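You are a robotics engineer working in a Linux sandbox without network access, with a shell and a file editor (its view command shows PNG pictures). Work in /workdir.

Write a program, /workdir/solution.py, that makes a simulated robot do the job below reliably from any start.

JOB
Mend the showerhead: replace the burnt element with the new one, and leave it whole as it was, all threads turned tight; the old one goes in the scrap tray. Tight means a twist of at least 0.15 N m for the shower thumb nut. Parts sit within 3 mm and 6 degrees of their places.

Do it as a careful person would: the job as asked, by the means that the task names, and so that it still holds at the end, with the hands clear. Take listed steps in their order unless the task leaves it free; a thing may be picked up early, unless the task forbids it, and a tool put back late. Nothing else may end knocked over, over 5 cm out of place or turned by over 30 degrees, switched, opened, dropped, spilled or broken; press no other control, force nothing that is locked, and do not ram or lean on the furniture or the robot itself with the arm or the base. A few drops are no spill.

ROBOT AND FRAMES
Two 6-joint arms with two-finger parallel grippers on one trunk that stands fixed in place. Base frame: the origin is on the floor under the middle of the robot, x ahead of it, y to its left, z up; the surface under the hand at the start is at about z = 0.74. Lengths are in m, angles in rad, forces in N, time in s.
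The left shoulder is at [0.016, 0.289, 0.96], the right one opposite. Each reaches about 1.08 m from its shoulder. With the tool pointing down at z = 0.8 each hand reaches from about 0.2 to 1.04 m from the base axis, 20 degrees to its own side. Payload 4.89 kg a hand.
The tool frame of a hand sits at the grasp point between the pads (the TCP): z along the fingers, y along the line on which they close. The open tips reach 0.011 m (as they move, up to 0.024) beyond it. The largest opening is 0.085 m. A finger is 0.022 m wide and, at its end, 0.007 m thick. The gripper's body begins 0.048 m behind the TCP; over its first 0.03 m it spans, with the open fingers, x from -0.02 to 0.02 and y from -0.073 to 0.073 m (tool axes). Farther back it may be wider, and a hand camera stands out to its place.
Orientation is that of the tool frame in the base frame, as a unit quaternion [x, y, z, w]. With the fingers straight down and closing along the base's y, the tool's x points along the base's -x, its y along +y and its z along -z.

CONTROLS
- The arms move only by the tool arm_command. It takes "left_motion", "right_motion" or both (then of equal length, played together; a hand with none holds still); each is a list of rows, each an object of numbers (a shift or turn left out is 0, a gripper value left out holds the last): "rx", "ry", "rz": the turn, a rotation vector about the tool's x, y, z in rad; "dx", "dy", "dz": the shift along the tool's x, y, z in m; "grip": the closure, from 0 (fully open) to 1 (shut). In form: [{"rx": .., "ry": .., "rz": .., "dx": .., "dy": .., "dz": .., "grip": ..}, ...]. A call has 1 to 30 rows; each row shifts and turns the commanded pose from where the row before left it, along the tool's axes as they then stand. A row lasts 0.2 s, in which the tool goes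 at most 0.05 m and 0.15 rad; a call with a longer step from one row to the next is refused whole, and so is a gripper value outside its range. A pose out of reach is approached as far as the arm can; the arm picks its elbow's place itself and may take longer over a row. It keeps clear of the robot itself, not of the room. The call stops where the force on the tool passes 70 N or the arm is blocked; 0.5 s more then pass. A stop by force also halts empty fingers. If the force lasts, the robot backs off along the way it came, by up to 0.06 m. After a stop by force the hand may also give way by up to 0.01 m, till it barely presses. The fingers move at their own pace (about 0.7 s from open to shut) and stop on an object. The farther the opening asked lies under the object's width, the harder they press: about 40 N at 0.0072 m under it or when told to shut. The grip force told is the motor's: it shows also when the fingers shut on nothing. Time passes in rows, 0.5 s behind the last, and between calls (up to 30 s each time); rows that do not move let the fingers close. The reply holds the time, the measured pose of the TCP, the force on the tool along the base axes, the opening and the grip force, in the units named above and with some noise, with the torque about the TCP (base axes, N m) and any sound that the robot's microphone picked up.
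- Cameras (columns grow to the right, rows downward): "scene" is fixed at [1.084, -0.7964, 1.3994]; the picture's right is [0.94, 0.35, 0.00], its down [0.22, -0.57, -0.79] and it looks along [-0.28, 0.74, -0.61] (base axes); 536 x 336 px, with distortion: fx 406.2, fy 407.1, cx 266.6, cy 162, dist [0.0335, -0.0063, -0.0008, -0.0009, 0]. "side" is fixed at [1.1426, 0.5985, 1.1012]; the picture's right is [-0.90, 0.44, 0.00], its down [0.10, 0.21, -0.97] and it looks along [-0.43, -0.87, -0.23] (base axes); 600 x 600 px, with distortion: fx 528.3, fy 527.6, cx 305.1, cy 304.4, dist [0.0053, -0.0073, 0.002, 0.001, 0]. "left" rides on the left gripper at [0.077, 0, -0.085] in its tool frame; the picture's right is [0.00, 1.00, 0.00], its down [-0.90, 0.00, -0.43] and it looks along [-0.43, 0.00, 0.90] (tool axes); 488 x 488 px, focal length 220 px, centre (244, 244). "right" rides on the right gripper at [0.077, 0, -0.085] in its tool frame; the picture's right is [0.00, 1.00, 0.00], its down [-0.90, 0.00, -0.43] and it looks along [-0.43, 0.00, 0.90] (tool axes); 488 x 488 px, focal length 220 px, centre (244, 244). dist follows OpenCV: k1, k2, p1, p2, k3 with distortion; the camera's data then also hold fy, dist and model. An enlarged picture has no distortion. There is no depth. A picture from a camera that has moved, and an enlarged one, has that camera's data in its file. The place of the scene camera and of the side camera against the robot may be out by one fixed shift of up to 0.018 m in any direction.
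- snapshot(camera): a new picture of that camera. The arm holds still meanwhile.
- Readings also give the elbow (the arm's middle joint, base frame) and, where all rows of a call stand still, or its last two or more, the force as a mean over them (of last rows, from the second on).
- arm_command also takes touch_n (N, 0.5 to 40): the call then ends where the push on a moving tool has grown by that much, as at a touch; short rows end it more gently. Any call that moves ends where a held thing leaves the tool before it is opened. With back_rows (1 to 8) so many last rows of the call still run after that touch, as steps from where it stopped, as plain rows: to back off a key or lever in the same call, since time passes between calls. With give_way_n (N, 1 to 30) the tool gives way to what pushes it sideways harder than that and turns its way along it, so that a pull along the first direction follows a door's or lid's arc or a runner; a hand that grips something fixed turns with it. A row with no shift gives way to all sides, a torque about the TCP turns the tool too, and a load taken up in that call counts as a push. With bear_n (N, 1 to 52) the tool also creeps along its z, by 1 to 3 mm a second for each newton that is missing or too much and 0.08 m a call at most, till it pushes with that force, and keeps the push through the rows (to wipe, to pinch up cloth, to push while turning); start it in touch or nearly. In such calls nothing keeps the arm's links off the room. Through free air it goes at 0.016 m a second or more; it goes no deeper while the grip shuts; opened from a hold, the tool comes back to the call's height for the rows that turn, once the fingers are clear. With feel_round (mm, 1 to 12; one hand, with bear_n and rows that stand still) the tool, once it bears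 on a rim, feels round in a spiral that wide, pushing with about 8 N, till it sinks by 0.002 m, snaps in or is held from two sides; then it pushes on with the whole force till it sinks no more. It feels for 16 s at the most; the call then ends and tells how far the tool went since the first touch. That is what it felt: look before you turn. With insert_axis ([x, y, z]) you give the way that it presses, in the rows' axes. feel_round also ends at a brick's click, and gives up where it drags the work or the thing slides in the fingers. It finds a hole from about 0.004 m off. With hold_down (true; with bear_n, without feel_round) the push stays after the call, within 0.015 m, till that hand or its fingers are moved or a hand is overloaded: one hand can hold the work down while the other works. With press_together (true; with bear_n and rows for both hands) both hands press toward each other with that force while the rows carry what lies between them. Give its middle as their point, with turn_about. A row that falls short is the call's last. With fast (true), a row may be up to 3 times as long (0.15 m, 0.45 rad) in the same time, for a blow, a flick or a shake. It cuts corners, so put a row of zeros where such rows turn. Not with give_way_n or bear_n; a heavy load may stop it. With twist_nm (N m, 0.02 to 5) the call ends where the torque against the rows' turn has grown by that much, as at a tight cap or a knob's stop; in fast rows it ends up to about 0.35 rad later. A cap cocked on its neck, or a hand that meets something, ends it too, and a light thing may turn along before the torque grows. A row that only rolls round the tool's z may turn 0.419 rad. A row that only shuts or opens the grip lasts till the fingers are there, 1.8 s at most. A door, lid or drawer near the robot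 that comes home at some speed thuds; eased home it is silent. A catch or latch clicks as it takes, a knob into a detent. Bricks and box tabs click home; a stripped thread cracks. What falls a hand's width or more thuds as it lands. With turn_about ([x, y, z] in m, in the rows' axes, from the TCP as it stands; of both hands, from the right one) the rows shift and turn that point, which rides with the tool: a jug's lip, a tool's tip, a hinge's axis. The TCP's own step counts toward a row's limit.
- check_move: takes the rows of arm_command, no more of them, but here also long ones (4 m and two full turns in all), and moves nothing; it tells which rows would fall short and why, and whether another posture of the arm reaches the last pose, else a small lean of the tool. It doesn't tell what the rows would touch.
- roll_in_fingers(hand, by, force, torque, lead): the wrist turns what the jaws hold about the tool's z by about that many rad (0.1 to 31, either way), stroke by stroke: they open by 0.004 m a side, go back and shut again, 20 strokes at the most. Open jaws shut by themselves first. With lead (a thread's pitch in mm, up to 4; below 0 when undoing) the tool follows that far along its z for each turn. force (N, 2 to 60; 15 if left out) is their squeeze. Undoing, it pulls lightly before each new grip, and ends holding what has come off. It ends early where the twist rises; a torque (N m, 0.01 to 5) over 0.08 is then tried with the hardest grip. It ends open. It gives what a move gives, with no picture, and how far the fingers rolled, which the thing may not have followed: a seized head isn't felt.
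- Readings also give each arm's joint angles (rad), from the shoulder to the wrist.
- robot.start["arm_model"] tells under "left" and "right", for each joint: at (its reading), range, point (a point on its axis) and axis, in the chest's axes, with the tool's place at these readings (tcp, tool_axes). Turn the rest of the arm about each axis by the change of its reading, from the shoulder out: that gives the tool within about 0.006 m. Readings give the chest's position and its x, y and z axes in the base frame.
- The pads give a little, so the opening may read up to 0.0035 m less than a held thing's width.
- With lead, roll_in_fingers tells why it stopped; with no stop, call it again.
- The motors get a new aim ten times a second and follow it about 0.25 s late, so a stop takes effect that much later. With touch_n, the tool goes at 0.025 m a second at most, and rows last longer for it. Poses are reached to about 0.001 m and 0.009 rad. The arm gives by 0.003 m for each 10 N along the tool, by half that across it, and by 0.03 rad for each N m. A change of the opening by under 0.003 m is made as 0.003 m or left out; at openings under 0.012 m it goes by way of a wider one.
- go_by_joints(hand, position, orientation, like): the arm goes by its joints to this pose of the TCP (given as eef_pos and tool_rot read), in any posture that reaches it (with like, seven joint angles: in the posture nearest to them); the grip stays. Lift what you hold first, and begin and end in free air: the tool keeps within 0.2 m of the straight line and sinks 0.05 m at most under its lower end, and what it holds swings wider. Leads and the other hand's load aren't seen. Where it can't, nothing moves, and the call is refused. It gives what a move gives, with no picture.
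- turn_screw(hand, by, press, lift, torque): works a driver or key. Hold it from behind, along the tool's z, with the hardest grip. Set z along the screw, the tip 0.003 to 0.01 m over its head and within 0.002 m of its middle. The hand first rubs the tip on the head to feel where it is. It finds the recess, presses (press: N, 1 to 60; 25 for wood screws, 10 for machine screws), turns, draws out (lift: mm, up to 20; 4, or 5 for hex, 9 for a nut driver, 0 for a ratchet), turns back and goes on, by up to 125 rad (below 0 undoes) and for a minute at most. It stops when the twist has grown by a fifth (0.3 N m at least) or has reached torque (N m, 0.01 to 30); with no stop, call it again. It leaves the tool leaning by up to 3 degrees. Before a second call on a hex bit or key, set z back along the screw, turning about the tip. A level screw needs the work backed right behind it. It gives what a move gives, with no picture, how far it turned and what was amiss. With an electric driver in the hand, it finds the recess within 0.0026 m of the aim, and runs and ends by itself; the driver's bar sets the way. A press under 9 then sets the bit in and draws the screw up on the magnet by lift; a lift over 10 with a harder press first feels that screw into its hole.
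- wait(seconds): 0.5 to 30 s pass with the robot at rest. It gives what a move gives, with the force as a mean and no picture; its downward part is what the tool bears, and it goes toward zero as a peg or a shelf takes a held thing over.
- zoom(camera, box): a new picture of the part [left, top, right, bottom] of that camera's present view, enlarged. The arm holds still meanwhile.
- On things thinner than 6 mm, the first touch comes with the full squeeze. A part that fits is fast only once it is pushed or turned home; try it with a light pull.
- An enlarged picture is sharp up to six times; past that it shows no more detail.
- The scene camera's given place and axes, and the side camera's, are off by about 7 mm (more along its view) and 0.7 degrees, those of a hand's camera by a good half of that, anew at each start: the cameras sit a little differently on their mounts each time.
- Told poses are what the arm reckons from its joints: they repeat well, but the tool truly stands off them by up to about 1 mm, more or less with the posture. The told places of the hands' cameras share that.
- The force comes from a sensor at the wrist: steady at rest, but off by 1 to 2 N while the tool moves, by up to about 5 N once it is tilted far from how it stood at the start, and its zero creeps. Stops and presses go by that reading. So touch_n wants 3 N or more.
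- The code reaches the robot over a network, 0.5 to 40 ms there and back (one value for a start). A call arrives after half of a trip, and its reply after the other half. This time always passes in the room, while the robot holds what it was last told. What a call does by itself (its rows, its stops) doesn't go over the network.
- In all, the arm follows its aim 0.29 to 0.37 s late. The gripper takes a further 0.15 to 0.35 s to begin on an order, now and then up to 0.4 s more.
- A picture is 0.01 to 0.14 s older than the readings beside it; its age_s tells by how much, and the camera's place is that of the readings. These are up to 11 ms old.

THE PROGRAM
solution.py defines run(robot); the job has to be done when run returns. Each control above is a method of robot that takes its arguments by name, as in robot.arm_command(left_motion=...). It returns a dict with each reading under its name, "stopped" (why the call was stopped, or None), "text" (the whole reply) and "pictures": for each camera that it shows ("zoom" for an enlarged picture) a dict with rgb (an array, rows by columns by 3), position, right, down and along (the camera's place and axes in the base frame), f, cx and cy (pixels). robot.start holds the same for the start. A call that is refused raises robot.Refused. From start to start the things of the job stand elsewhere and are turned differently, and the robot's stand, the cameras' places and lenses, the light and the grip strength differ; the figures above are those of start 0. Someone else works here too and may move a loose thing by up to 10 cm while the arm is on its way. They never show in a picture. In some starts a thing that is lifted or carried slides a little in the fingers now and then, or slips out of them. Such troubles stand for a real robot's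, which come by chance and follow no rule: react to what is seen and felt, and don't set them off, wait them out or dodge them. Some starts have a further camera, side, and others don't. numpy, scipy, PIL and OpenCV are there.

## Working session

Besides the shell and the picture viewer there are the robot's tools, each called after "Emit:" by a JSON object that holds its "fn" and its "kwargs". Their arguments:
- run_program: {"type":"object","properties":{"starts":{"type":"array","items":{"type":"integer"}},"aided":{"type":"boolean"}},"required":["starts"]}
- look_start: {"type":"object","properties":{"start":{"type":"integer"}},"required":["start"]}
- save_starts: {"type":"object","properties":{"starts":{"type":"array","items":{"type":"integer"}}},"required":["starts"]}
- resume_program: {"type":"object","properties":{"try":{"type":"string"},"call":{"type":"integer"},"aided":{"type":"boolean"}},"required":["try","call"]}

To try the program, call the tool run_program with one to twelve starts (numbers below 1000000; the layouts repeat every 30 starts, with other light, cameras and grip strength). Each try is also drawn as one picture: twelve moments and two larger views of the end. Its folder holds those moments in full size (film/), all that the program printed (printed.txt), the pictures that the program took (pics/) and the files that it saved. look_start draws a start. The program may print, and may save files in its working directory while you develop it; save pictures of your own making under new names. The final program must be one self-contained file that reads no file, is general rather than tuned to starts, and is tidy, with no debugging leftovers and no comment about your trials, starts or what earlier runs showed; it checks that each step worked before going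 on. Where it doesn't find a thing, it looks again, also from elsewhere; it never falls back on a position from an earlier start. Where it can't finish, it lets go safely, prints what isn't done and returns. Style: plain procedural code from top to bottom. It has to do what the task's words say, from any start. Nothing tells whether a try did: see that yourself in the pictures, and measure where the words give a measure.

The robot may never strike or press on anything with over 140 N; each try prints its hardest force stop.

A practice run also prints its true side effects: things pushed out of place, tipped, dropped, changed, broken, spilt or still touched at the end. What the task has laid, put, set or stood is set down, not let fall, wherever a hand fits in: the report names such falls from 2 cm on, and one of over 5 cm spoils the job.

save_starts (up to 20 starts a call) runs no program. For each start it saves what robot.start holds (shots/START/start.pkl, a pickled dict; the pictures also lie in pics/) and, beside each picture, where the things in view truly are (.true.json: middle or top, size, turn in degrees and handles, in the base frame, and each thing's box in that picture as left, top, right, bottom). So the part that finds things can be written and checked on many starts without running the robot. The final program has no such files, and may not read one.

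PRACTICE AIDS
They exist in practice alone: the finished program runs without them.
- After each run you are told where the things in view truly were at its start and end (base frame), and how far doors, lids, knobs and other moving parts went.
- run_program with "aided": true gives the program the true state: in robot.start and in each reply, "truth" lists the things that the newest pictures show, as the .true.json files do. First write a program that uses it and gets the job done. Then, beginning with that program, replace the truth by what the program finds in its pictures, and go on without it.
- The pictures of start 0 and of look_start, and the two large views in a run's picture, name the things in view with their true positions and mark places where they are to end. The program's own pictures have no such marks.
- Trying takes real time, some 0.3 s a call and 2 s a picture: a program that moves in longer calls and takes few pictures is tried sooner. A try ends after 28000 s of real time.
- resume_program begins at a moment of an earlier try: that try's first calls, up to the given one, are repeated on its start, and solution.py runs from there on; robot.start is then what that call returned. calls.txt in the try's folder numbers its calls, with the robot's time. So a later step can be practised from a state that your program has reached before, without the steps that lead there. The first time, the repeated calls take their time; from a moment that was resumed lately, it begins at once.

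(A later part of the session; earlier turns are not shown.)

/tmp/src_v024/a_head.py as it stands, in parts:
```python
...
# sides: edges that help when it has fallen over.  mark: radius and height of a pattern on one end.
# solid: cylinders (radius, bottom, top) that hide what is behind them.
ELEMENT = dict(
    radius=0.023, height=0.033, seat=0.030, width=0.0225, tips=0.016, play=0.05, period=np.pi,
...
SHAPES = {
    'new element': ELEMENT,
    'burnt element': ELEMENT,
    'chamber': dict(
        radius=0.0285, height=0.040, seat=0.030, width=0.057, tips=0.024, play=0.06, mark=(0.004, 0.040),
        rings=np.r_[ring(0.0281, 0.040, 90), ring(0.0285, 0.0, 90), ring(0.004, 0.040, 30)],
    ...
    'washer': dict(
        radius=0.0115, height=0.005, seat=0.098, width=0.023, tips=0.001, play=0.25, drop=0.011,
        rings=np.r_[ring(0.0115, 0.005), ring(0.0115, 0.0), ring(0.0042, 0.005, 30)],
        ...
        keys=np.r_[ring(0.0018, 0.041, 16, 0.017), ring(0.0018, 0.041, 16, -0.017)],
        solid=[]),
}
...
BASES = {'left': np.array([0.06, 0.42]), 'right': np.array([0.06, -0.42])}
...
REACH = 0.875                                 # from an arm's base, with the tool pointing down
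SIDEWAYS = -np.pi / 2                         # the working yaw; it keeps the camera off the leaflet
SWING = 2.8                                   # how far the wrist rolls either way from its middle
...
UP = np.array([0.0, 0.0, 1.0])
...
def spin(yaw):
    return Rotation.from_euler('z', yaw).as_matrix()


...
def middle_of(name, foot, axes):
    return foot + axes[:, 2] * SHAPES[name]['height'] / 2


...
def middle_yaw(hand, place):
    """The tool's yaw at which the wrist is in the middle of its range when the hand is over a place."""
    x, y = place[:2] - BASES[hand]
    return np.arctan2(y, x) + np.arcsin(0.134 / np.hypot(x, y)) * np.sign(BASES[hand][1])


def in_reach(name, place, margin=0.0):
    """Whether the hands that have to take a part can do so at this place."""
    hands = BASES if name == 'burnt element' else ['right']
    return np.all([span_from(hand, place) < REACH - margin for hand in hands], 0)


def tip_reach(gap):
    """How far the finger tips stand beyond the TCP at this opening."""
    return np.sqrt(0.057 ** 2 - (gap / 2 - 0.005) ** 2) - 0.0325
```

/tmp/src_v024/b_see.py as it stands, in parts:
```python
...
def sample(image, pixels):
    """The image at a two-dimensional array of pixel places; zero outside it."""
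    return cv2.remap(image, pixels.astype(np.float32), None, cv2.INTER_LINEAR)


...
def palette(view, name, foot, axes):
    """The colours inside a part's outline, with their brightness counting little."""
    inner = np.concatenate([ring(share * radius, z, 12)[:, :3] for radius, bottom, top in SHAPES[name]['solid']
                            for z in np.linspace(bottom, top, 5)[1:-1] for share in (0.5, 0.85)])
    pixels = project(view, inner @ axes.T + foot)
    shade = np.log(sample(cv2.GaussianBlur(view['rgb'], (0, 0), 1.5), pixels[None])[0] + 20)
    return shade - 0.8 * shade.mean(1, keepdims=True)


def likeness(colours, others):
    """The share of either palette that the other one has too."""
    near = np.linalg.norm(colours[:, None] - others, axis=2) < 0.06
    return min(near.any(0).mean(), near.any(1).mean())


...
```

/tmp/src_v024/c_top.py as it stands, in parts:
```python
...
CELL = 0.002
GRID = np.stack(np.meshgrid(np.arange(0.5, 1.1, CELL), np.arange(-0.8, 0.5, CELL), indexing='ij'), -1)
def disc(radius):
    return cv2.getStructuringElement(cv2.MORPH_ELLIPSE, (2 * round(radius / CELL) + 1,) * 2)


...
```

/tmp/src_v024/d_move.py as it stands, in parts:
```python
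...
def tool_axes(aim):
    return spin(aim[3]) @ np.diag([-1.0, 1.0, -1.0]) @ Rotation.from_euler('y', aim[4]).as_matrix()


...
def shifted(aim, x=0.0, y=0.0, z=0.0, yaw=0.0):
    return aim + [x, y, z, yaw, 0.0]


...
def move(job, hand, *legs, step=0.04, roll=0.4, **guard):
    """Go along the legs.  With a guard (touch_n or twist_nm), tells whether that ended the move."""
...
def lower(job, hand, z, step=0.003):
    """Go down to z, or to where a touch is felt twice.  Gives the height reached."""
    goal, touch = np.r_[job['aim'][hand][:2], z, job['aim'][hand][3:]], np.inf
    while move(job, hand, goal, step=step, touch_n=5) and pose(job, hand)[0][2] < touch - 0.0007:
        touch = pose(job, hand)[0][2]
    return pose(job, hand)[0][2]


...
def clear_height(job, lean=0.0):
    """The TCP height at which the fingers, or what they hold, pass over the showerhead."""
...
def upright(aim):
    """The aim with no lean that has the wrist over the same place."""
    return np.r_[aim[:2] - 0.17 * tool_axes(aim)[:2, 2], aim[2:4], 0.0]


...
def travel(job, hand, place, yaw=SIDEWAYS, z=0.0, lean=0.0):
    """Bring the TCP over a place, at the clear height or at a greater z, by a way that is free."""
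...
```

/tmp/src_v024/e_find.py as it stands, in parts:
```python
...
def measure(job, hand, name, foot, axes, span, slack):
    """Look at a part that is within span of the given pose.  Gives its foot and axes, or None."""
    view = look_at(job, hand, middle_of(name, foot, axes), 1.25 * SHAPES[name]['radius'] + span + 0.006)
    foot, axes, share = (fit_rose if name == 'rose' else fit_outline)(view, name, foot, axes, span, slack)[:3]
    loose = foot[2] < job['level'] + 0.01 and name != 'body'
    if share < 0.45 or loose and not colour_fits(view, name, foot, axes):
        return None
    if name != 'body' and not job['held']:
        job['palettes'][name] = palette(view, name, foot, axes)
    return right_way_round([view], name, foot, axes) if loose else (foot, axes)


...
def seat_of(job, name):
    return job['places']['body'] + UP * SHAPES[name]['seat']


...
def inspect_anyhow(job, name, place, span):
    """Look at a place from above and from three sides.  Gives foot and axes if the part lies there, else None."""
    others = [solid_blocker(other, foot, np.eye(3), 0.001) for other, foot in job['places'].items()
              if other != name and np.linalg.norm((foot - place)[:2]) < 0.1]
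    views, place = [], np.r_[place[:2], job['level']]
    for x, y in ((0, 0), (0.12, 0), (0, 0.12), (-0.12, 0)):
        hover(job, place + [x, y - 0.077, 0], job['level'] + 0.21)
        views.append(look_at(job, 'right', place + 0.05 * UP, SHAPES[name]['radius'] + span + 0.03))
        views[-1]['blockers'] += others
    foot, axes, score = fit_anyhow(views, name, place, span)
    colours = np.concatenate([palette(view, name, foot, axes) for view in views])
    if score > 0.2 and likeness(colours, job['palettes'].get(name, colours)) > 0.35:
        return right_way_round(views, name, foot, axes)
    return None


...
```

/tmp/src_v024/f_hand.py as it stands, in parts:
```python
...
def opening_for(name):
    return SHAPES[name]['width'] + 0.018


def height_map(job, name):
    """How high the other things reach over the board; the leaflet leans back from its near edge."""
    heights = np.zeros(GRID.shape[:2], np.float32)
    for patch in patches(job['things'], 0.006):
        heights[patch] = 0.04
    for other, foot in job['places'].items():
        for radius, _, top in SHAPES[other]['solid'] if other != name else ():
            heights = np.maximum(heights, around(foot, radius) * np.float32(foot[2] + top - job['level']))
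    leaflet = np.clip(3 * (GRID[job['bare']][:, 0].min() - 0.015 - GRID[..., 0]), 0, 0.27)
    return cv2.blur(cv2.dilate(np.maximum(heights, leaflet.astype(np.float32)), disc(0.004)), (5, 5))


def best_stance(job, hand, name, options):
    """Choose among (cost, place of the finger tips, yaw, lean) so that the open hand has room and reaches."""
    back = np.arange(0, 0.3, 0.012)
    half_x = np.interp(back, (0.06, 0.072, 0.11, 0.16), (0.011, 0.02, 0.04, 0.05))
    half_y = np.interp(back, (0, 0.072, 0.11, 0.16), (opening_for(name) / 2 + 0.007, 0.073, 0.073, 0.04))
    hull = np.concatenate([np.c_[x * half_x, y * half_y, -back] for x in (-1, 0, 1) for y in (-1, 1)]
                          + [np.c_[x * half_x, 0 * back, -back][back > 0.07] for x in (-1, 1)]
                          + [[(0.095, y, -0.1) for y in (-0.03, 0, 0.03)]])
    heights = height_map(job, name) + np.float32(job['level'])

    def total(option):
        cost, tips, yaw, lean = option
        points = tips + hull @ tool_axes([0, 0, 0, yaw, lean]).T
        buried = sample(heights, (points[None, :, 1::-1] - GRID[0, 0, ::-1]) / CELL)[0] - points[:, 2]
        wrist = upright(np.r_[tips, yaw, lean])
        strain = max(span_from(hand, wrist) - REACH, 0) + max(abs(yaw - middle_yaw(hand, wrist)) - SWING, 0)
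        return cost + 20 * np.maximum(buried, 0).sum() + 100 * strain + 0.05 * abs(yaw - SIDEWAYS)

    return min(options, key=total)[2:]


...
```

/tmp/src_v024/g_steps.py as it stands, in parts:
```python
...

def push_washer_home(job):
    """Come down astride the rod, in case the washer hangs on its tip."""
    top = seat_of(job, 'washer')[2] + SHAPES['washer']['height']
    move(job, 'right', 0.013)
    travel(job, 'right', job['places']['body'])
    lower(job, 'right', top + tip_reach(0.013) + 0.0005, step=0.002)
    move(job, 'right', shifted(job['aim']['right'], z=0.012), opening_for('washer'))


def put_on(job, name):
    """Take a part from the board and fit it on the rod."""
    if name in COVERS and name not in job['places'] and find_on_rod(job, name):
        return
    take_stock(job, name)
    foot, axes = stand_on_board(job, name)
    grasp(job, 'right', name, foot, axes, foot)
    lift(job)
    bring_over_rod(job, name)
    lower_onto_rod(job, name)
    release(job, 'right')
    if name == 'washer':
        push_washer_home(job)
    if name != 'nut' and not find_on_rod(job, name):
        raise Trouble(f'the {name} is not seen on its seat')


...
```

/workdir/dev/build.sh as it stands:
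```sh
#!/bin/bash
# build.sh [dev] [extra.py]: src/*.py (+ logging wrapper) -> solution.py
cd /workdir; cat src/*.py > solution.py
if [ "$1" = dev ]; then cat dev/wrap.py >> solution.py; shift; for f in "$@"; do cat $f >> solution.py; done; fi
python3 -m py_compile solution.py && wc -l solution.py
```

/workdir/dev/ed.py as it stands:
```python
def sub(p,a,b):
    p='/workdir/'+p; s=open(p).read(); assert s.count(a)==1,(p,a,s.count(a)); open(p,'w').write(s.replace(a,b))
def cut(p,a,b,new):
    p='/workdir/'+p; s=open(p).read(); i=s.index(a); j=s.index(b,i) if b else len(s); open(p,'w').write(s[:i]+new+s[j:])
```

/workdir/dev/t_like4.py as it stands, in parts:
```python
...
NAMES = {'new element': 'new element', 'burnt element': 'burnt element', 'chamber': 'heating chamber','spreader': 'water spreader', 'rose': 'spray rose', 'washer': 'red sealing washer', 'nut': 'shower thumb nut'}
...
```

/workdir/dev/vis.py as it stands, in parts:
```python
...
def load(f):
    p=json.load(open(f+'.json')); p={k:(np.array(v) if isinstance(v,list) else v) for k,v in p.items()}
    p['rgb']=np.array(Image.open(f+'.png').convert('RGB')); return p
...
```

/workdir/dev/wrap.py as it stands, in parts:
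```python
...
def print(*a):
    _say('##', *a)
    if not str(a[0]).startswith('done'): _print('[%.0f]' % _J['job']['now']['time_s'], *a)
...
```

```bash
cd /workdir; export PYTHONPATH=$PYTHONPATH:/workdir:/workdir/dev; python3 - <<'E'
src=open('dev/t_like4.py').read().split('for off in')[0]
exec(src)
def pal(x): s=np.log(x+20); return s-.9*s.mean(1,keepdims=True)
for j in R:
    near=np.linalg.norm(pal(j['P'])[:,None]-pal(j['R']),axis=2)<.08; j['L']=min(near.any(0).mean(),near.any(1).mean())
    t=j['E'][0]['truth'].get(NAMES[j['name']]); j['err']=np.linalg.norm(middle_of(j['name'],*j['fit'][:2])-t['centre'])*1e3 if t else -1
for j in sorted(R,key=lambda j:(j['name'],-j['fit'][2])):
    if j['ok'] or j['L']>.3: print('%-14s %-16s %-5s %-13s q %.2f L %.2f err %.0f'%(j['name'],j['id'],j['ok'],j.get('there',''),j['fit'][2],j['L'],j['err']), (middle_of(j['name'],*j['fit'][:2])*1e3).round())
E
```

```text
159 42
burnt element  start77:288      True  burnt element q 0.30 L 0.88 err 5 [ 718. -109.  755.]
burnt element  start62:245      True  burnt element q 0.27 L 0.85 err 4 [713.  10. 760.]
burnt element  start65:285      True  burnt element q 0.25 L 0.86 err 2 [ 822. -100.  758.]
burnt element  start69:257      True  burnt element q 0.21 L 0.82 err 6 [696.  87. 764.]
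chamber        start69:222      True  chamber       q 0.67 L 0.92 err 1 [ 749. -252.  776.]
chamber        start64:205      True  chamber       q 0.54 L 0.92 err 0 [ 750. -147.  840.]
chamber        start73:196      True  chamber       q 0.50 L 0.92 err 0 [ 854. -224.  840.]
chamber        start71:196      True  chamber       q 0.47 L 0.92 err 2 [ 838. -153.  840.]
chamber        022:296          False               q 0.34 L 0.38 err 126 [788. -56. 779.]
chamber        022:254          False               q 0.24 L 0.78 err 197 [ 735. -154.  775.]
new element    start67:279      True  new element   q 0.41 L 0.94 err 1 [ 837. -404.  760.]
new element    022:493          True                q 0.36 L 0.97 err 1 [ 748. -275.  766.]
new element    022:296          False               q 0.33 L 0.75 err 205 [776. -73. 768.]
new element    022:283          False               q 0.18 L 0.96 err 8 [ 755. -276.  762.]
new element    start77:95       False nut           q 0.17 L 0.73 err 75 [ 816. -455.  760.]
new element    start69:188      False spreader      q 0.16 L 0.52 err 101 [ 799. -290.  795.]
new element    022:254          False               q 0.15 L 0.70 err 153 [ 740. -124.  773.]
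nut            start64:94       True  nut           q 0.47 L 0.78 err 2 [746.  79. 765.]
nut            start73:75       True  nut           q 0.41 L 0.80 err 2 [ 760. -268.  764.]
nut            start65:93       True  nut           q 0.41 L 0.92 err 3 [ 727. -426.  765.]
nut            start71:75       True  nut           q 0.40 L 0.86 err 2 [ 746. -273.  763.]
nut            022:296          False               q 0.39 L 0.76 err 204 [776. -74. 765.]
nut            start67:94       True  nut           q 0.39 L 0.95 err 3 [ 910. -426.  764.]
nut            start74:75       True  nut           q 0.38 L 0.90 err 4 [ 838. -346.  766.]
nut            start67:279      False new element   q 0.36 L 0.33 err 78 [ 835. -404.  766.]
nut            start77:95       True  nut           q 0.34 L 0.97 err 3 [ 812. -456.  756.]
nut            start61:78       True  nut           q 0.31 L 0.94 err 2 [ 708. -411.  758.]
nut            start63:95       True  nut           q 0.27 L 0.53 err 4 [ 470. -387.  753.]
nut            022:283          False               q 0.22 L 0.53 err 129 [ 769. -315.  799.]
nut            022:493          False               q 0.20 L 0.65 err 129 [ 769. -313.  800.]
nut            start64:205      False chamber       q 0.12 L 0.50 err 219 [ 743. -135.  805.]
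rose           start74:132      True  rose          q 0.51 L 0.99 err 1 [ 825. -160.  841.]
rose           start61:135      True  rose          q 0.51 L 0.98 err 2 [ 879. -192.  816.]
spreader       start64:173      True  spreader      q 0.79 L 0.81 err 1 [ 653. -276.  751.]
spreader       start69:188      True  spreader      q 0.66 L 0.74 err 1 [ 832. -310.  801.]
washer         024_start6:493   True                q 0.66 L 0.89 err 1 [ 881. -112.  856.]
washer         024_start6:157   True                q 0.65 L 0.89 err 1 [ 885. -112.  855.]
washer         024_start6:383   True                q 0.65 L 0.93 err 1 [ 885. -111.  855.]
washer         024_start8:727   True                q 0.64 L 0.90 err 1 [ 836. -199.  855.]
washer         024_start41:157  True                q 0.64 L 0.88 err 1 [ 838. -150.  856.]
washer         024_start12:481  True                q 0.63 L 0.91 err 1 [ 877. -149.  856.]
washer         024_start41:470  True                q 0.63 L 0.85 err 1 [ 835. -150.  855.]
washer         024_start8:281   True                q 0.62 L 0.88 err 1 [ 835. -197.  855.]
washer         024_start6:269   True                q 0.61 L 0.81 err 1 [ 892. -112.  856.]
washer         024_start10:154  True                q 0.60 L 0.88 err 1 [ 852. -481.  856.]
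washer         024_start41:258  True                q 0.60 L 0.97 err 1 [ 838. -150.  855.]
washer         024_start9:323   True                q 0.59 L 0.94 err 1 [ 764. -117.  857.]
washer         024_start12:246  True                q 0.59 L 0.89 err 2 [ 880. -150.  856.]
washer         024_start9:427   True                q 0.58 L 0.94 err 1 [ 765. -117.  856.]
washer         024_start9:220   True                q 0.58 L 0.92 err 1 [ 764. -116.  856.]
washer         024_start41:359  True                q 0.57 L 0.92 err 1 [ 838. -149.  855.]
washer         024_start12:376  True                q 0.56 L 0.81 err 1 [ 876. -145.  856.]
washer         024_start41:2188 True                q 0.41 L 0.67 err 4 [ 837. -150.  852.]
washer         024_start12:166  False               q 0.41 L 0.67 err 12 [ 883. -151.  843.]
washer         024_start6:541   False               q 0.37 L 0.38 err 17 [ 888. -109.  839.]
washer         024_start41:2607 True                q 0.35 L 0.70 err 5 [ 838. -149.  852.]
washer         024_start41:726  False               q 0.34 L 0.58 err 8 [ 839. -150.  848.]
washer         024_start41:518  False               q 0.34 L 0.57 err 8 [ 838. -150.  848.]
washer         024_start8:504   False               q 0.18 L 0.37 err 11 [ 843. -195.  847.]
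```

```bash
cd /workdir; export PYTHONPATH=$PYTHONPATH:/workdir:/workdir/dev; cat dev/ed.py; python3 - <<'E'
from ed import *
sub('src/g_steps.py','''def push_washer_home(job):
    """Come down astride the rod, in case the washer hangs on its tip."""
    top = seat_of(job, 'washer')[2] + SHAPES['washer']['height']
    move(job, 'right', 0.013)
    travel(job, 'right', job['places']['body'])
    lower(job, 'right', top + tip_reach(0.013) + 0.0005, step=0.002)
    move(job, 'right', shifted(job['aim']['right'], z=0.012), opening_for('washer'))


''','')
sub('src/g_steps.py','''    if name == 'washer':
        push_washer_home(job)
''','')
sub('src/e_find.py',"if share < 0.45 or loose","if share < SHAPES[name].get('sure', 0.42) or loose")
sub('src/a_head.py',"play=0.25, drop=0.011,","play=0.25, drop=0.011, sure=0.7,")
sub('src/a_head.py',"# solid: cylinders (radius, bottom, top) that hide what is behind them.","# solid: cylinders (radius, bottom, top) that hide what is behind them.\n# sure: the share of its edges that a picture must confirm.")
sub('src/a_head.py',"        solid=[]),","        solid=[(0.058, 0.0, 0.03)]),")
sub('src/b_see.py',"shade - 0.8 * shade.mean","shade - 0.9 * shade.mean")
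sub('src/b_see.py',"axis=2) < 0.06\n    return min(near","axis=2) < 0.08\n    return min(near")
sub('src/e_find.py',"colours)) > 0.35","colours)) > 0.6")
sub('src/a_head.py','''def in_reach(name''','''def arm_line(hand, tcp, tool):
    """Points along the arm from its elbow to its wrist for a pose of the tool, and how far it is stretched."""
    shoulder, wrist = np.r_[BASES[hand], 0.96], tcp - 0.242 * tool[:, 2]
    ahead, aside, _ = spin(middle_yaw(hand, wrist)).T
    link = np.cross(aside, tool[:, 2])
    joint = wrist + 0.1 * link / np.linalg.norm(link)
    out, up = (joint - shoulder) @ ahead, joint[2] - shoulder[2]
    stretch = np.hypot(out, up)
    slope = np.arctan2(up, out) + np.arccos(min((stretch ** 2 + 0.425 ** 2 - 0.392 ** 2) / (0.85 * stretch), 1))
    elbow = shoulder + 0.425 * (np.cos(slope) * ahead + np.sin(slope) * UP)
    corner = shoulder + out * ahead + up * UP
    return np.r_[np.linspace(elbow, corner, 8), np.linspace(corner, joint, 3)[1:], [wrist]], stretch


def in_reach(name''')
sub('src/f_hand.py','''    """How high the other things reach over the board; the leaflet leans back from its near edge."""''','''    """How high the other things reach over the board."""''')
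sub('src/f_hand.py','''    leaflet = np.clip(3 * (GRID[job['bare']][:, 0].min() - 0.015 - GRID[..., 0]), 0, 0.27)
    return cv2.blur(cv2.dilate(np.maximum(heights, leaflet.astype(np.float32)), disc(0.004)), (5, 5))
''','''    return cv2.blur(cv2.dilate(heights, disc(0.004)), (5, 5))
''')
sub('src/f_hand.py','''so that the open hand has room and reaches."""''','''so that the arm has room and reaches."""''')
cut('src/f_hand.py',"    heights = height_map(job, name) + np.float32","    return min(options, key=total)",'''    heights, near_edge = height_map(job, name), GRID[job['bare']][:, 0].min()

    def total(option):
        cost, tips, yaw, lean = option
        tool = tool_axes([0, 0, 0, yaw, lean])
        tcp = tips - tool[:, 2] * tip_reach(SHAPES[name]['width'])
        points = np.r_[tips + hull @ tool.T, arm_line(hand, tcp, tool)[0] - 0.07 * UP]
        things = sample(heights, (points[None, :, 1::-1] - GRID[0, 0, ::-1]) / CELL)[0]
        leaflet = np.clip(3 * (near_edge - 0.012 - points[:, 0]), 0, 0.26)      # it leans back from the board
        buried = np.maximum(job['level'] + np.maximum(things, leaflet) - points[:, 2], 0).sum()
        stretch = arm_line(hand, np.r_[tcp[:2], clear_height(job, lean)], tool)[1]
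        roll = abs(yaw - middle_yaw(hand, upright(np.r_[tcp, yaw, lean])))
        strain = max(stretch - STRETCH, 0) + max(roll - SWING, 0)
        return cost + 20 * buried + 100 * strain + 0.05 * abs(yaw - SIDEWAYS)

''')
sub('src/a_head.py',"SIDEWAYS = -np.pi / 2 ","STRETCH = 0.8                                 # from the shoulder to the wrist, with the elbow a little bent\nSIDEWAYS = -np.pi / 2 ")
E
sed -n 1,50p src/f_hand.py; cat > dev/t_arm.py <<'E'
from vis import *
s=pickle.load(open('shots/0/start.pkl','rb'))
for h in BASES:
    p,st=arm_line(h,np.array(s[h+'_eef_pos']),Rotation.from_quat(s[h+'_tool_rot']).as_matrix()); print(p[[0,7,9,10]],st,s[h+'_elbow'])
for aim in ([.8677,-.4768,.925,.258,.44],[.7524,-.1148,.874,2.99,.83],[.935,-.42,.77,0,0],[.935,-.42,.93,0,0],[.935,-.42,.96,0,0],[.66,-.1,.77,0,0]):
    p,st=arm_line('right',np.array(aim[:3]),tool_axes(aim)); print(aim,p[[0,7,9,10]].round(3).tolist(),st)
E
python3 dev/t_arm.py
```

```text
def sub(p,a,b):
    p='/workdir/'+p; s=open(p).read(); assert s.count(a)==1,(p,a,s.count(a)); open(p,'w').write(s.replace(a,b))
def cut(p,a,b,new):
    p='/workdir/'+p; s=open(p).read(); i=s.index(a); j=s.index(b,i) if b else len(s); open(p,'w').write(s[:i]+new+s[j:])


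# ---------------------------------------------------------------- handling a part

def opening_for(name):
    return SHAPES[name]['width'] + 0.018


def height_map(job, name):
    """How high the other things reach over the board."""
    heights = np.zeros(GRID.shape[:2], np.float32)
    for patch in patches(job['things'], 0.006):
        heights[patch] = 0.04
    for other, foot in job['places'].items():
        for radius, _, top in SHAPES[other]['solid'] if other != name else ():
            heights = np.maximum(heights, around(foot, radius) * np.float32(foot[2] + top - job['level']))
    return cv2.blur(cv2.dilate(heights, disc(0.004)), (5, 5))


def best_stance(job, hand, name, options):
    """Choose among (cost, place of the finger tips, yaw, lean) so that the arm has room and reaches."""
    back = np.arange(0, 0.3, 0.012)
    half_x = np.interp(back, (0.06, 0.072, 0.11, 0.16), (0.011, 0.02, 0.04, 0.05))
    half_y = np.interp(back, (0, 0.072, 0.11, 0.16), (opening_for(name) / 2 + 0.007, 0.073, 0.073, 0.04))
    hull = np.concatenate([np.c_[x * half_x, y * half_y, -back] for x in (-1, 0, 1) for y in (-1, 1)]
                          + [np.c_[x * half_x, 0 * back, -back][back > 0.07] for x in (-1, 1)]
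                          + [[(0.095, y, -0.1) for y in (-0.03, 0, 0.03)]])
    heights, near_edge = height_map(job, name), GRID[job['bare']][:, 0].min()

    def total(option):
        cost, tips, yaw, lean = option
        tool = tool_axes([0, 0, 0, yaw, lean])
        tcp = tips - tool[:, 2] * tip_reach(SHAPES[name]['width'])
        points = np.r_[tips + hull @ tool.T, arm_line(hand, tcp, tool)[0] - 0.07 * UP]
        things = sample(heights, (points[None, :, 1::-1] - GRID[0, 0, ::-1]) / CELL)[0]
        leaflet = np.clip(3 * (near_edge - 0.012 - points[:, 0]), 0, 0.26)      # it leans back from the board
        buried = np.maximum(job['level'] + np.maximum(things, leaflet) - points[:, 2], 0).sum()
        stretch = arm_line(hand, np.r_[tcp[:2], clear_height(job, lean)], tool)[1]
        roll = abs(yaw - middle_yaw(hand, upright(np.r_[tcp, yaw, lean])))
        strain = max(stretch - STRETCH, 0) + max(roll - SWING, 0)
        return cost + 20 * buried + 100 * strain + 0.05 * abs(yaw - SIDEWAYS)

    return min(options, key=total)[2:]


def skew_of(axes):
    """The lean at which a part stands upright, from its axes in those of the tool."""
    return np.arctan2(axes[0, 2], -axes[2, 2])


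[[0.1353 0.3946 1.3775]
 [0.4971 0.2725 1.2888]
 [0.4542 0.1456 1.2888]
 [0.549  0.1136 1.2888]] 0.5664781459253367 [0.133, 0.3879, 1.3779]
[[ 0.1077 -0.4218  1.3823]
 [ 0.4892 -0.4358  1.2936]
 [ 0.4942 -0.3019  1.2936]
 [ 0.5941 -0.3056  1.2938]] 0.5438681717758654 [0.108, -0.415, 1.382]
[0.8677, -0.4768, 0.925, 0.258, 0.44] [[0.463, -0.494, 1.073], [0.853, -0.566, 1.183], [0.877, -0.434, 1.183], [0.967, -0.451, 1.144]] 0.8362550273803319
[0.7524, -0.1148, 0.874, 2.99, 0.83] [[0.327, -0.322, 1.276], [0.554, -0.239, 0.968], [0.508, -0.113, 0.968], [0.576, -0.088, 1.037]] 0.5265913985168301
[0.935, -0.42, 0.77, 0, 0] [[0.446, -0.48, 1.128], [0.816, -0.537, 1.012], [0.836, -0.405, 1.012], [0.935, -0.42, 1.012]] 0.7664445768626076
[0.935, -0.42, 0.93, 0, 0] [[0.428, -0.477, 1.164], [0.816, -0.537, 1.172], [0.836, -0.405, 1.172], [0.935, -0.42, 1.172]] 0.7935220787111734
[0.935, -0.42, 0.96, 0, 0] [[0.43, -0.477, 1.16], [0.816, -0.537, 1.202], [0.836, -0.405, 1.202], [0.935, -0.42, 1.202]] 0.8020581583664003
[0.66, -0.1, 0.77, 0, 0] [[0.328, -0.339, 1.28], [0.603, -0.257, 1.012], [0.564, -0.129, 1.012], [0.66, -0.1, 1.012]] 0.5690472153814217
```

```bash
cd /workdir; dev/build.sh dev
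```

```text
1463 solution.py
```

Emit:
{"fn": "run_program", "kwargs": {"starts": [96,97,98,99,100,102,103,104,105,106,107,108], "aided": true}}

```text
start 96: the program ran to its end; ended at 734 s after 467 calls; force stops 0; side effects: none; picture: runs/025_start96/film.png
truly, at the start (base frame, m): showerhead body middle [0.867, -0.078, 0.802], turned 114.0 degrees; new element middle [0.747, -0.158, 0.764], turned -106.0 degrees; spray rose middle [0.882, -0.112, 0.814], turned 114.0 degrees; red sealing washer middle [0.882, -0.112, 0.848], turned 114.0 degrees; shower thumb nut middle [0.882, -0.112, 0.859], turned 114.0 degrees; shower scrap top [0.693, 0.198, 0.752], turned 91.0 degrees; showerhead leaflet middle [0.5, -0.099, 0.873], turned 90.0 degrees; scrap tray middle [0.693, 0.198, 0.759], turned 91.0 degrees
truly, at the end (base frame, m): showerhead body middle [0.868, -0.078, 0.802], turned 113.0 degrees; new element middle [0.881, -0.112, 0.794], turned -67.0 degrees; spray rose middle [0.882, -0.113, 0.814], turned 111.0 degrees; red sealing washer middle [0.882, -0.112, 0.848], turned 111.0 degrees; shower thumb nut middle [0.882, -0.112, 0.859], turned -107.0 degrees; burnt element middle [0.695, 0.2, 0.768], turned 113.0 degrees; shower scrap top [0.693, 0.198, 0.752], turned 91.0 degrees
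end at 733.9 calls 467

start 97: the program ran to its end; ended at 728 s after 459 calls; force stops 0; side effects: none; picture: runs/025_start97/film.png
truly, at the start (base frame, m): showerhead body middle [0.803, -0.143, 0.802], turned 107.0 degrees; new element middle [0.864, -0.402, 0.764], turned -154.0 degrees; spray rose middle [0.814, -0.178, 0.814], turned 107.0 degrees; red sealing washer middle [0.814, -0.178, 0.848], turned 107.0 degrees; shower thumb nut middle [0.814, -0.178, 0.859], turned 107.0 degrees; shower scrap top [0.739, 0.099, 0.752], turned 91.0 degrees; showerhead leaflet middle [0.553, -0.2, 0.873], turned 90.0 degrees; repair board middle [0.828, -0.19, 0.744], turned 91.0 degrees; scrap tray middle [0.739, 0.099, 0.759], turned 91.0 degrees
truly, at the end (base frame, m): showerhead body middle [0.805, -0.143, 0.802], turned 107.0 degrees; new element middle [0.816, -0.179, 0.794], turned -74.0 degrees; spray rose middle [0.817, -0.179, 0.814], turned 112.0 degrees; red sealing washer middle [0.817, -0.178, 0.848], turned 112.0 degrees; shower thumb nut middle [0.816, -0.179, 0.859], turned -115.0 degrees; burnt element middle [0.74, 0.099, 0.768], turned 112.0 degrees; shower scrap top [0.739, 0.099, 0.752], turned 91.0 degrees; showerhead leaflet middle [0.553, -0.2, 0.873], turned 90.0 degrees
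end at 728.0 calls 459

start 98: the program ran to its end; ended at 700 s after 468 calls; force stops 0; side effects: none; picture: runs/025_start98/film.png
truly, at the start (base frame, m): showerhead body middle [0.852, -0.162, 0.802], turned 66.0 degrees; new element middle [0.719, -0.24, 0.764], turned 81.0 degrees; spray rose middle [0.837, -0.196, 0.814], turned 66.0 degrees; red sealing washer middle [0.837, -0.196, 0.848], turned 66.0 degrees; shower thumb nut middle [0.837, -0.196, 0.859], turned 66.0 degrees; shower scrap top [0.696, 0.038, 0.752], turned 90.0 degrees; showerhead leaflet middle [0.503, -0.25, 0.873], turned 90.0 degrees; red t-shirt middle [0.824, 0.307, 0.772], its own corners (two of the hem, then the upper outer ends) [[0.842, 0.316, 0.761], [0.821, 0.322, 0.741], [0.805, 0.247, 0.741], [0.8, 0.412, 0.747]], the middle of its top edge [0.762, 0.311, 0.741], 19% lying open; scrap tray middle [0.696, 0.038, 0.759], turned 90.0 degrees; repair board middle [0.78, -0.253, 0.744], turned 90.0 degrees
truly, at the end (base frame, m): showerhead body middle [0.852, -0.162, 0.802], turned 65.0 degrees; new element middle [0.836, -0.197, 0.794], turned 64.0 degrees; spray rose middle [0.836, -0.196, 0.814], turned 65.0 degrees; red sealing washer middle [0.836, -0.196, 0.848], turned 65.0 degrees; shower thumb nut middle [0.837, -0.196, 0.859], turned -152.0 degrees; burnt element middle [0.695, 0.039, 0.768], turned 67.0 degrees; shower scrap top [0.696, 0.038, 0.752], turned 90.0 degrees; showerhead leaflet middle [0.503, -0.25, 0.873], turned 90.0 degrees
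end at 699.5 calls 468

start 99: the program ran to its end; ended at 763 s after 489 calls; force stops 0; side effects: none; picture: runs/025_start99/film.png
truly, at the start (base frame, m): showerhead body middle [0.746, -0.085, 0.802], turned 121.0 degrees; new element middle [0.705, -0.31, 0.764], turned -128.0 degrees; spray rose middle [0.765, -0.116, 0.814], turned 121.0 degrees; red sealing washer middle [0.765, -0.116, 0.848], turned 121.0 degrees; shower thumb nut middle [0.765, -0.116, 0.859], turned 121.0 degrees; shower scrap top [0.694, 0.157, 0.752], turned 91.0 degrees; showerhead leaflet middle [0.5, -0.175, 0.873], turned 89.0 degrees; scrap tray middle [0.694, 0.157, 0.759], turned 91.0 degrees; repair board middle [0.786, -0.131, 0.744], turned 91.0 degrees
truly, at the end (base frame, m): showerhead body middle [0.748, -0.084, 0.802], turned 121.0 degrees; new element middle [0.767, -0.115, 0.794], turned -60.0 degrees; spray rose middle [0.768, -0.115, 0.814], turned 111.0 degrees; red sealing washer middle [0.767, -0.115, 0.848], turned 115.0 degrees; shower thumb nut middle [0.767, -0.115, 0.859], turned -93.0 degrees; burnt element middle [0.694, 0.158, 0.768], turned 113.0 degrees; shower scrap top [0.695, 0.157, 0.752], turned 91.0 degrees; showerhead leaflet middle [0.5, -0.175, 0.873], turned 89.0 degrees
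[449] trouble: the rose is not between the fingers
end at 762.5 calls 489

start 100: the program ran to its end; ended at 806 s after 510 calls; force stops 0; side effects: none; picture: runs/025_start100/film.png
truly, at the start (base frame, m): showerhead body middle [0.855, -0.443, 0.802], turned 84.0 degrees; new element middle [0.73, -0.453, 0.764], turned 116.0 degrees; spray rose middle [0.851, -0.48, 0.814], turned 84.0 degrees; red sealing washer middle [0.851, -0.48, 0.848], turned 84.0 degrees; shower thumb nut middle [0.851, -0.48, 0.859], turned 84.0 degrees; shower scrap top [0.735, 0.04, 0.752], turned 90.0 degrees; scrap tray middle [0.735, 0.04, 0.759], turned 90.0 degrees; showerhead leaflet middle [0.553, -0.25, 0.873], turned 90.0 degrees
truly, at the end (base frame, m): showerhead body middle [0.855, -0.444, 0.802], turned 83.0 degrees; new element middle [0.851, -0.48, 0.794], turned 82.0 degrees; spray rose middle [0.851, -0.48, 0.814], turned 83.0 degrees; red sealing washer middle [0.851, -0.48, 0.848], turned 68.0 degrees; shower thumb nut middle [0.851, -0.48, 0.859], turned -170.0 degrees; burnt element middle [0.735, 0.041, 0.768], turned 67.0 degrees; shower scrap top [0.735, 0.04, 0.752], turned 90.0 degrees; showerhead leaflet middle [0.553, -0.25, 0.873], turned 90.0 degrees
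end at 806.3 calls 510

start 102: the program ran to its end; ended at 725 s after 479 calls; force stops 0; side effects: none; picture: runs/025_start102/film.png
truly, at the start (base frame, m): showerhead body middle [0.884, -0.11, 0.802], turned 125.0 degrees; new element middle [0.83, -0.35, 0.764], turned -57.0 degrees; spray rose middle [0.906, -0.141, 0.814], turned 125.0 degrees; red sealing washer middle [0.906, -0.141, 0.848], turned 125.0 degrees; shower thumb nut middle [0.906, -0.141, 0.859], turned 125.0 degrees; shower scrap top [0.74, 0.11, 0.752], turned 90.0 degrees; showerhead leaflet middle [0.55, -0.219, 0.873], turned 91.0 degrees; scrap tray middle [0.74, 0.11, 0.759], turned 90.0 degrees; repair board middle [0.825, -0.18, 0.744], turned 90.0 degrees
truly, at the end (base frame, m): showerhead body middle [0.858, -0.119, 0.802], turned 124.0 degrees; new element middle [0.879, -0.149, 0.794], turned -58.0 degrees; spray rose middle [0.879, -0.15, 0.814], turned 124.0 degrees; red sealing washer middle [0.878, -0.149, 0.848], turned 120.0 degrees; shower thumb nut middle [0.879, -0.15, 0.859], turned -95.0 degrees; burnt element middle [0.739, 0.112, 0.768], turned 112.0 degrees; shower scrap top [0.74, 0.111, 0.752], turned 90.0 degrees; showerhead leaflet middle [0.55, -0.219, 0.873], turned 91.0 degrees
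end at 724.6 calls 479

start 103: the program ran to its end; ended at 926 s after 620 calls; force stops 0; side effects: none; picture: runs/025_start103/film.png
truly, at the start (base frame, m): showerhead body middle [0.862, -0.187, 0.802], turned 79.0 degrees; new element middle [0.704, -0.278, 0.764], turned 43.0 degrees; spray rose middle [0.855, -0.224, 0.814], turned 79.0 degrees; red sealing washer middle [0.855, -0.224, 0.848], turned 79.0 degrees; shower thumb nut middle [0.855, -0.224, 0.859], turned 79.0 degrees; shower scrap top [0.747, 0.099, 0.752], turned 91.0 degrees; showerhead leaflet middle [0.548, -0.209, 0.873], turned 91.0 degrees; scrap tray middle [0.747, 0.099, 0.759], turned 91.0 degrees; repair board middle [0.835, -0.19, 0.744], turned 91.0 degrees
truly, at the end (base frame, m): showerhead body middle [0.863, -0.189, 0.802], turned 79.0 degrees; new element middle [0.856, -0.225, 0.794], turned 81.0 degrees; spray rose middle [0.856, -0.226, 0.814], turned 79.0 degrees; red sealing washer middle [0.856, -0.226, 0.848], turned -130.0 degrees; shower thumb nut middle [0.856, -0.225, 0.859], turned -149.0 degrees; burnt element middle [0.747, 0.1, 0.768], turned 68.0 degrees; shower scrap top [0.747, 0.099, 0.752], turned 91.0 degrees; showerhead leaflet middle [0.548, -0.209, 0.873], turned 91.0 degrees
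[166] trouble: the nut is not between the fingers
[536] trouble: the washer is not seen on its seat
end at 925.6 calls 620

start 104: the program ran to its end; ended at 766 s after 499 calls; force stops 0; side effects: none; picture: runs/025_start104/film.png
truly, at the start (base frame, m): showerhead body middle [0.851, -0.133, 0.802], turned 41.0 degrees; new element middle [0.708, -0.233, 0.764], turned -59.0 degrees; spray rose middle [0.823, -0.158, 0.814], turned 41.0 degrees; red sealing washer middle [0.823, -0.158, 0.848], turned 41.0 degrees; shower thumb nut middle [0.823, -0.158, 0.859], turned 41.0 degrees; shower scrap top [0.696, 0.126, 0.752], turned 91.0 degrees; scrap tray middle [0.696, 0.126, 0.759], turned 91.0 degrees; showerhead leaflet middle [0.503, -0.15, 0.873], turned 90.0 degrees
truly, at the end (base frame, m): showerhead body middle [0.854, -0.133, 0.802], turned 40.0 degrees; new element middle [0.825, -0.157, 0.794], turned -140.0 degrees; spray rose middle [0.826, -0.157, 0.814], turned 41.0 degrees; red sealing washer middle [0.825, -0.157, 0.848], turned 39.0 degrees; shower thumb nut middle [0.826, -0.157, 0.859], turned 167.0 degrees; burnt element middle [0.698, 0.126, 0.768], turned 67.0 degrees; shower scrap top [0.697, 0.126, 0.752], turned 91.0 degrees; showerhead leaflet middle [0.503, -0.15, 0.873], turned 90.0 degrees
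end at 765.9 calls 499

start 105: the program ran to its end; ended at 675 s after 458 calls; force stops 0; side effects: none; picture: runs/025_start105/film.png
truly, at the start (base frame, m): showerhead body middle [0.826, -0.236, 0.802], turned 97.0 degrees; new element middle [0.686, -0.395, 0.764], turned 79.0 degrees; spray rose middle [0.83, -0.273, 0.814], turned 97.0 degrees; red sealing washer middle [0.83, -0.273, 0.848], turned 97.0 degrees; shower thumb nut middle [0.83, -0.273, 0.859], turned 97.0 degrees; shower scrap top [0.691, 0.089, 0.752], turned 90.0 degrees; showerhead leaflet middle [0.503, -0.2, 0.873], turned 90.0 degrees; scrap tray middle [0.691, 0.089, 0.759], turned 90.0 degrees
truly, at the end (base frame, m): showerhead body middle [0.826, -0.237, 0.802], turned 97.0 degrees; new element middle [0.831, -0.274, 0.794], turned -3.0 degrees; spray rose middle [0.831, -0.274, 0.814], turned 97.0 degrees; red sealing washer middle [0.831, -0.275, 0.848], turned 95.0 degrees; shower thumb nut middle [0.831, -0.274, 0.859], turned -124.0 degrees; burnt element middle [0.691, 0.089, 0.768], turned 112.0 degrees; shower scrap top [0.691, 0.089, 0.752], turned 90.0 degrees; showerhead leaflet middle [0.503, -0.2, 0.873], turned 90.0 degrees
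end at 674.8 calls 458

start 106: the program ran to its end; ended at 748 s after 487 calls; force stops 0; side effects: none; picture: runs/025_start106/film.png
truly, at the start (base frame, m): showerhead body middle [0.882, -0.198, 0.802], turned 38.0 degrees; new element middle [0.707, -0.355, 0.764], turned -111.0 degrees; spray rose middle [0.853, -0.221, 0.814], turned 38.0 degrees; red sealing washer middle [0.853, -0.221, 0.848], turned 38.0 degrees; shower thumb nut middle [0.853, -0.221, 0.859], turned 38.0 degrees; shower scrap top [0.735, 0.09, 0.752], turned 90.0 degrees; showerhead leaflet middle [0.553, -0.2, 0.873], turned 90.0 degrees; scrap tray middle [0.735, 0.09, 0.759], turned 90.0 degrees
truly, at the end (base frame, m): showerhead body middle [0.883, -0.199, 0.802], turned 38.0 degrees; new element middle [0.854, -0.222, 0.794], turned -139.0 degrees; spray rose middle [0.854, -0.222, 0.814], turned 38.0 degrees; red sealing washer middle [0.854, -0.221, 0.848], turned 35.0 degrees; shower thumb nut middle [0.854, -0.222, 0.859], turned 178.0 degrees; burnt element middle [0.734, 0.091, 0.768], turned 68.0 degrees; shower scrap top [0.735, 0.09, 0.752], turned 90.0 degrees; showerhead leaflet middle [0.553, -0.2, 0.873], turned 90.0 degrees
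end at 748.3 calls 487

start 107: the program ran to its end; ended at 713 s after 468 calls; force stops 0; side effects: none; picture: runs/025_start107/film.png
truly, at the start (base frame, m): showerhead body middle [0.837, -0.239, 0.802], turned 35.0 degrees; new element middle [0.761, -0.404, 0.764], turned -89.0 degrees; spray rose middle [0.806, -0.26, 0.814], turned 35.0 degrees; red sealing washer middle [0.806, -0.26, 0.848], turned 35.0 degrees; shower thumb nut middle [0.806, -0.26, 0.859], turned 35.0 degrees; shower scrap top [0.687, 0.097, 0.752], turned 90.0 degrees; showerhead leaflet middle [0.503, -0.2, 0.873], turned 90.0 degrees; scrap tray middle [0.687, 0.097, 0.759], turned 90.0 degrees; repair board middle [0.772, -0.193, 0.744], turned 90.0 degrees
truly, at the end (base frame, m): showerhead body middle [0.837, -0.238, 0.802], turned 34.0 degrees; new element middle [0.806, -0.258, 0.794], turned -145.0 degrees; spray rose middle [0.806, -0.258, 0.814], turned 33.0 degrees; red sealing washer middle [0.805, -0.258, 0.848], turned 30.0 degrees; shower thumb nut middle [0.806, -0.259, 0.859], turned 174.0 degrees; burnt element middle [0.688, 0.097, 0.768], turned 68.0 degrees; shower scrap top [0.688, 0.098, 0.752], turned 90.0 degrees; showerhead leaflet middle [0.503, -0.2, 0.873], turned 90.0 degrees
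end at 713.4 calls 468

start 108: the program ran to its end; ended at 719 s after 464 calls; force stops 0; side effects: none; picture: runs/025_start108/film.png
truly, at the start (base frame, m): showerhead body middle [0.8, -0.145, 0.802], turned 126.0 degrees; new element middle [0.721, -0.31, 0.764], turned 90.0 degrees; spray rose middle [0.822, -0.175, 0.814], turned 126.0 degrees; red sealing washer middle [0.822, -0.175, 0.848], turned 126.0 degrees; shower thumb nut middle [0.822, -0.175, 0.859], turned 126.0 degrees; shower scrap top [0.694, 0.18, 0.752], turned 90.0 degrees; scrap tray middle [0.694, 0.18, 0.759], turned 90.0 degrees; showerhead leaflet middle [0.504, -0.148, 0.873], turned 88.0 degrees; repair board middle [0.78, -0.11, 0.744], turned 90.0 degrees
truly, at the end (base frame, m): showerhead body middle [0.804, -0.144, 0.802], turned 122.0 degrees; new element middle [0.823, -0.174, 0.794], turned 123.0 degrees; spray rose middle [0.824, -0.175, 0.814], turned 122.0 degrees; red sealing washer middle [0.824, -0.175, 0.848], turned 118.0 degrees; shower thumb nut middle [0.823, -0.175, 0.859], turned -97.0 degrees; burnt element middle [0.694, 0.181, 0.768], turned 112.0 degrees; shower scrap top [0.695, 0.18, 0.752], turned 90.0 degrees; showerhead leaflet middle [0.504, -0.148, 0.873], turned 88.0 degrees
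end at 719.2 calls 464
```

```bash
cd /workdir; grep -n "fit new element\|fit body\|##" runs/025_start105/log.txt | cut -c1-220
```

```text
28:  35.0 ## done: measure the showerhead
29:  35.0 ## done: find the scrap tray
36:  44.2 c33   fit new element q 0.20 [ 826.  -203.9  747.6] moved [  3.4 -19.5   0. ] yaw -88.4 tilt 0.0 err [140.  191.1  -0.4] yaw 79 tilt 0 t 0.5
39:  49.5 c36   fit new element q 0.15 [665.8 135.9 747.6] moved [-20.5  -1.2  -0. ] yaw -14.4 tilt 0.0 err [-20.2 530.9  -0.4] yaw 79 tilt 0 t 0.5
42:  55.9 c39   fit new element q 0.60 [ 686.1 -394.9  747.6] moved [ 2.7 -2.4  0. ] yaw 79.0 tilt 0.0 err [ 0.1  0.1 -0.4] yaw 79 tilt 0 t 0.5
43:  55.9 ## done: find the new element
91: 147.7 ## done: take off the nut
114: 175.8 ## done: take off the washer
137: 202.7 ## done: take off the rose
143: 212.0 c140   fit body q 0.73 [ 830.7 -272.7  747.6] moved [ 0.7 -0.1  0. ] yaw -19.7 tilt 0.0  t 0.3
160: 230.4 ## done: take off the spreader
166: 239.6 c163   fit body q 0.72 [ 830.8 -273.2  747.6] moved [ 0.1 -0.4  0. ] yaw 56.1 tilt 0.0  t 0.3
183: 258.5 ## done: take off the chamber
189: 267.5 c186   fit body q 0.70 [ 830.6 -272.8  747.6] moved [-0.3  0.4 -0. ] yaw -82.9 tilt 0.0  t 0.2
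207: 287.7 ## done: take off the burnt element
213: 297.2 c210   fit new element q 0.65 [ 685.6 -394.8  747.6] moved [-0.5  0.1  0. ] yaw 78.4 tilt 0.0 err [-0.4  0.2 -0.4] yaw 79 tilt 0 t 0.4
223: 309.5 c220   fit new element q 0.84 [ 830.9 -350.7  871.7] moved [ 0.4 -0.8  0.7] yaw -11.9 tilt 0.2 err [-0.1  0.3 -0.3] yaw 68 tilt 0 t 1.8
224: 309.5 c221   fit body q 0.80 [ 830.7 -272.7  747.6] moved [ 0.2  0.1 -0. ] yaw -82.2 tilt 0.0  t 0.3
227: 314.8 c224   fit new element q 0.83 [ 830.  -273.   871.5] moved [-0.8 -0.  -0.1] yaw -2.5 tilt 0.7 err [-1.   0.   0.5] yaw -3 tilt 0 t 2.0
235: 330.2 c232   fit body q 0.69 [ 830.8 -272.9  747.6] moved [ 0.  -0.2 -0. ] yaw -13.6 tilt 0.0  t 0.3
236: 330.2 c233   fit new element q 0.76 [ 831.1 -272.8  777.6] moved [0.4 0.1 0. ] yaw -2.8 tilt 0.0 err [ 0.1  0.2 -0.4] yaw -3 tilt 0 t 0.4
237: 330.2 ## done: fit the new element
253: 352.2 c250   fit body q 0.81 [ 830.8 -272.6  747.6] moved [ 0.1  0.3 -0. ] yaw -80.8 tilt 0.0  t 0.3
263: 367.8 c260   fit body q 0.72 [ 831.  -272.7  747.6] moved [ 0.2 -0.1  0. ] yaw -80.2 tilt 0.0  t 0.3
265: 367.8 ## done: fit the chamber
281: 388.9 c278   fit body q 0.75 [ 830.7 -272.4  747.6] moved [-0.4  0.3  0. ] yaw 3.6 tilt 0.0  t 0.2
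293: 404.9 c290   fit body q 0.75 [ 830.6 -272.7  747.6] moved [-0.1 -0.2  0. ] yaw -14.9 tilt 0.0  t 0.3
295: 404.9 ## done: fit the spreader
311: 424.4 c308   fit body q 0.76 [ 830.9 -272.8  747.6] moved [ 0.3 -0.1  0. ] yaw -16.6 tilt 0.0  t 0.3
321: 438.8 c318   fit body q 0.14 [ 830.6 -272.4  747.6] moved [-0.3  0.4  0. ] yaw -38.2 tilt 0.0  t 0.3
324: 438.8 ## done: fit the rose
349: 469.3 ## done: fit the washer
378: 515.8 ## done: fit the nut
423: 625.9 ## done: tighten the nut
433: 636.4 ## done: check that it is whole
459: 671.1 ## done: scrap the burnt element
```

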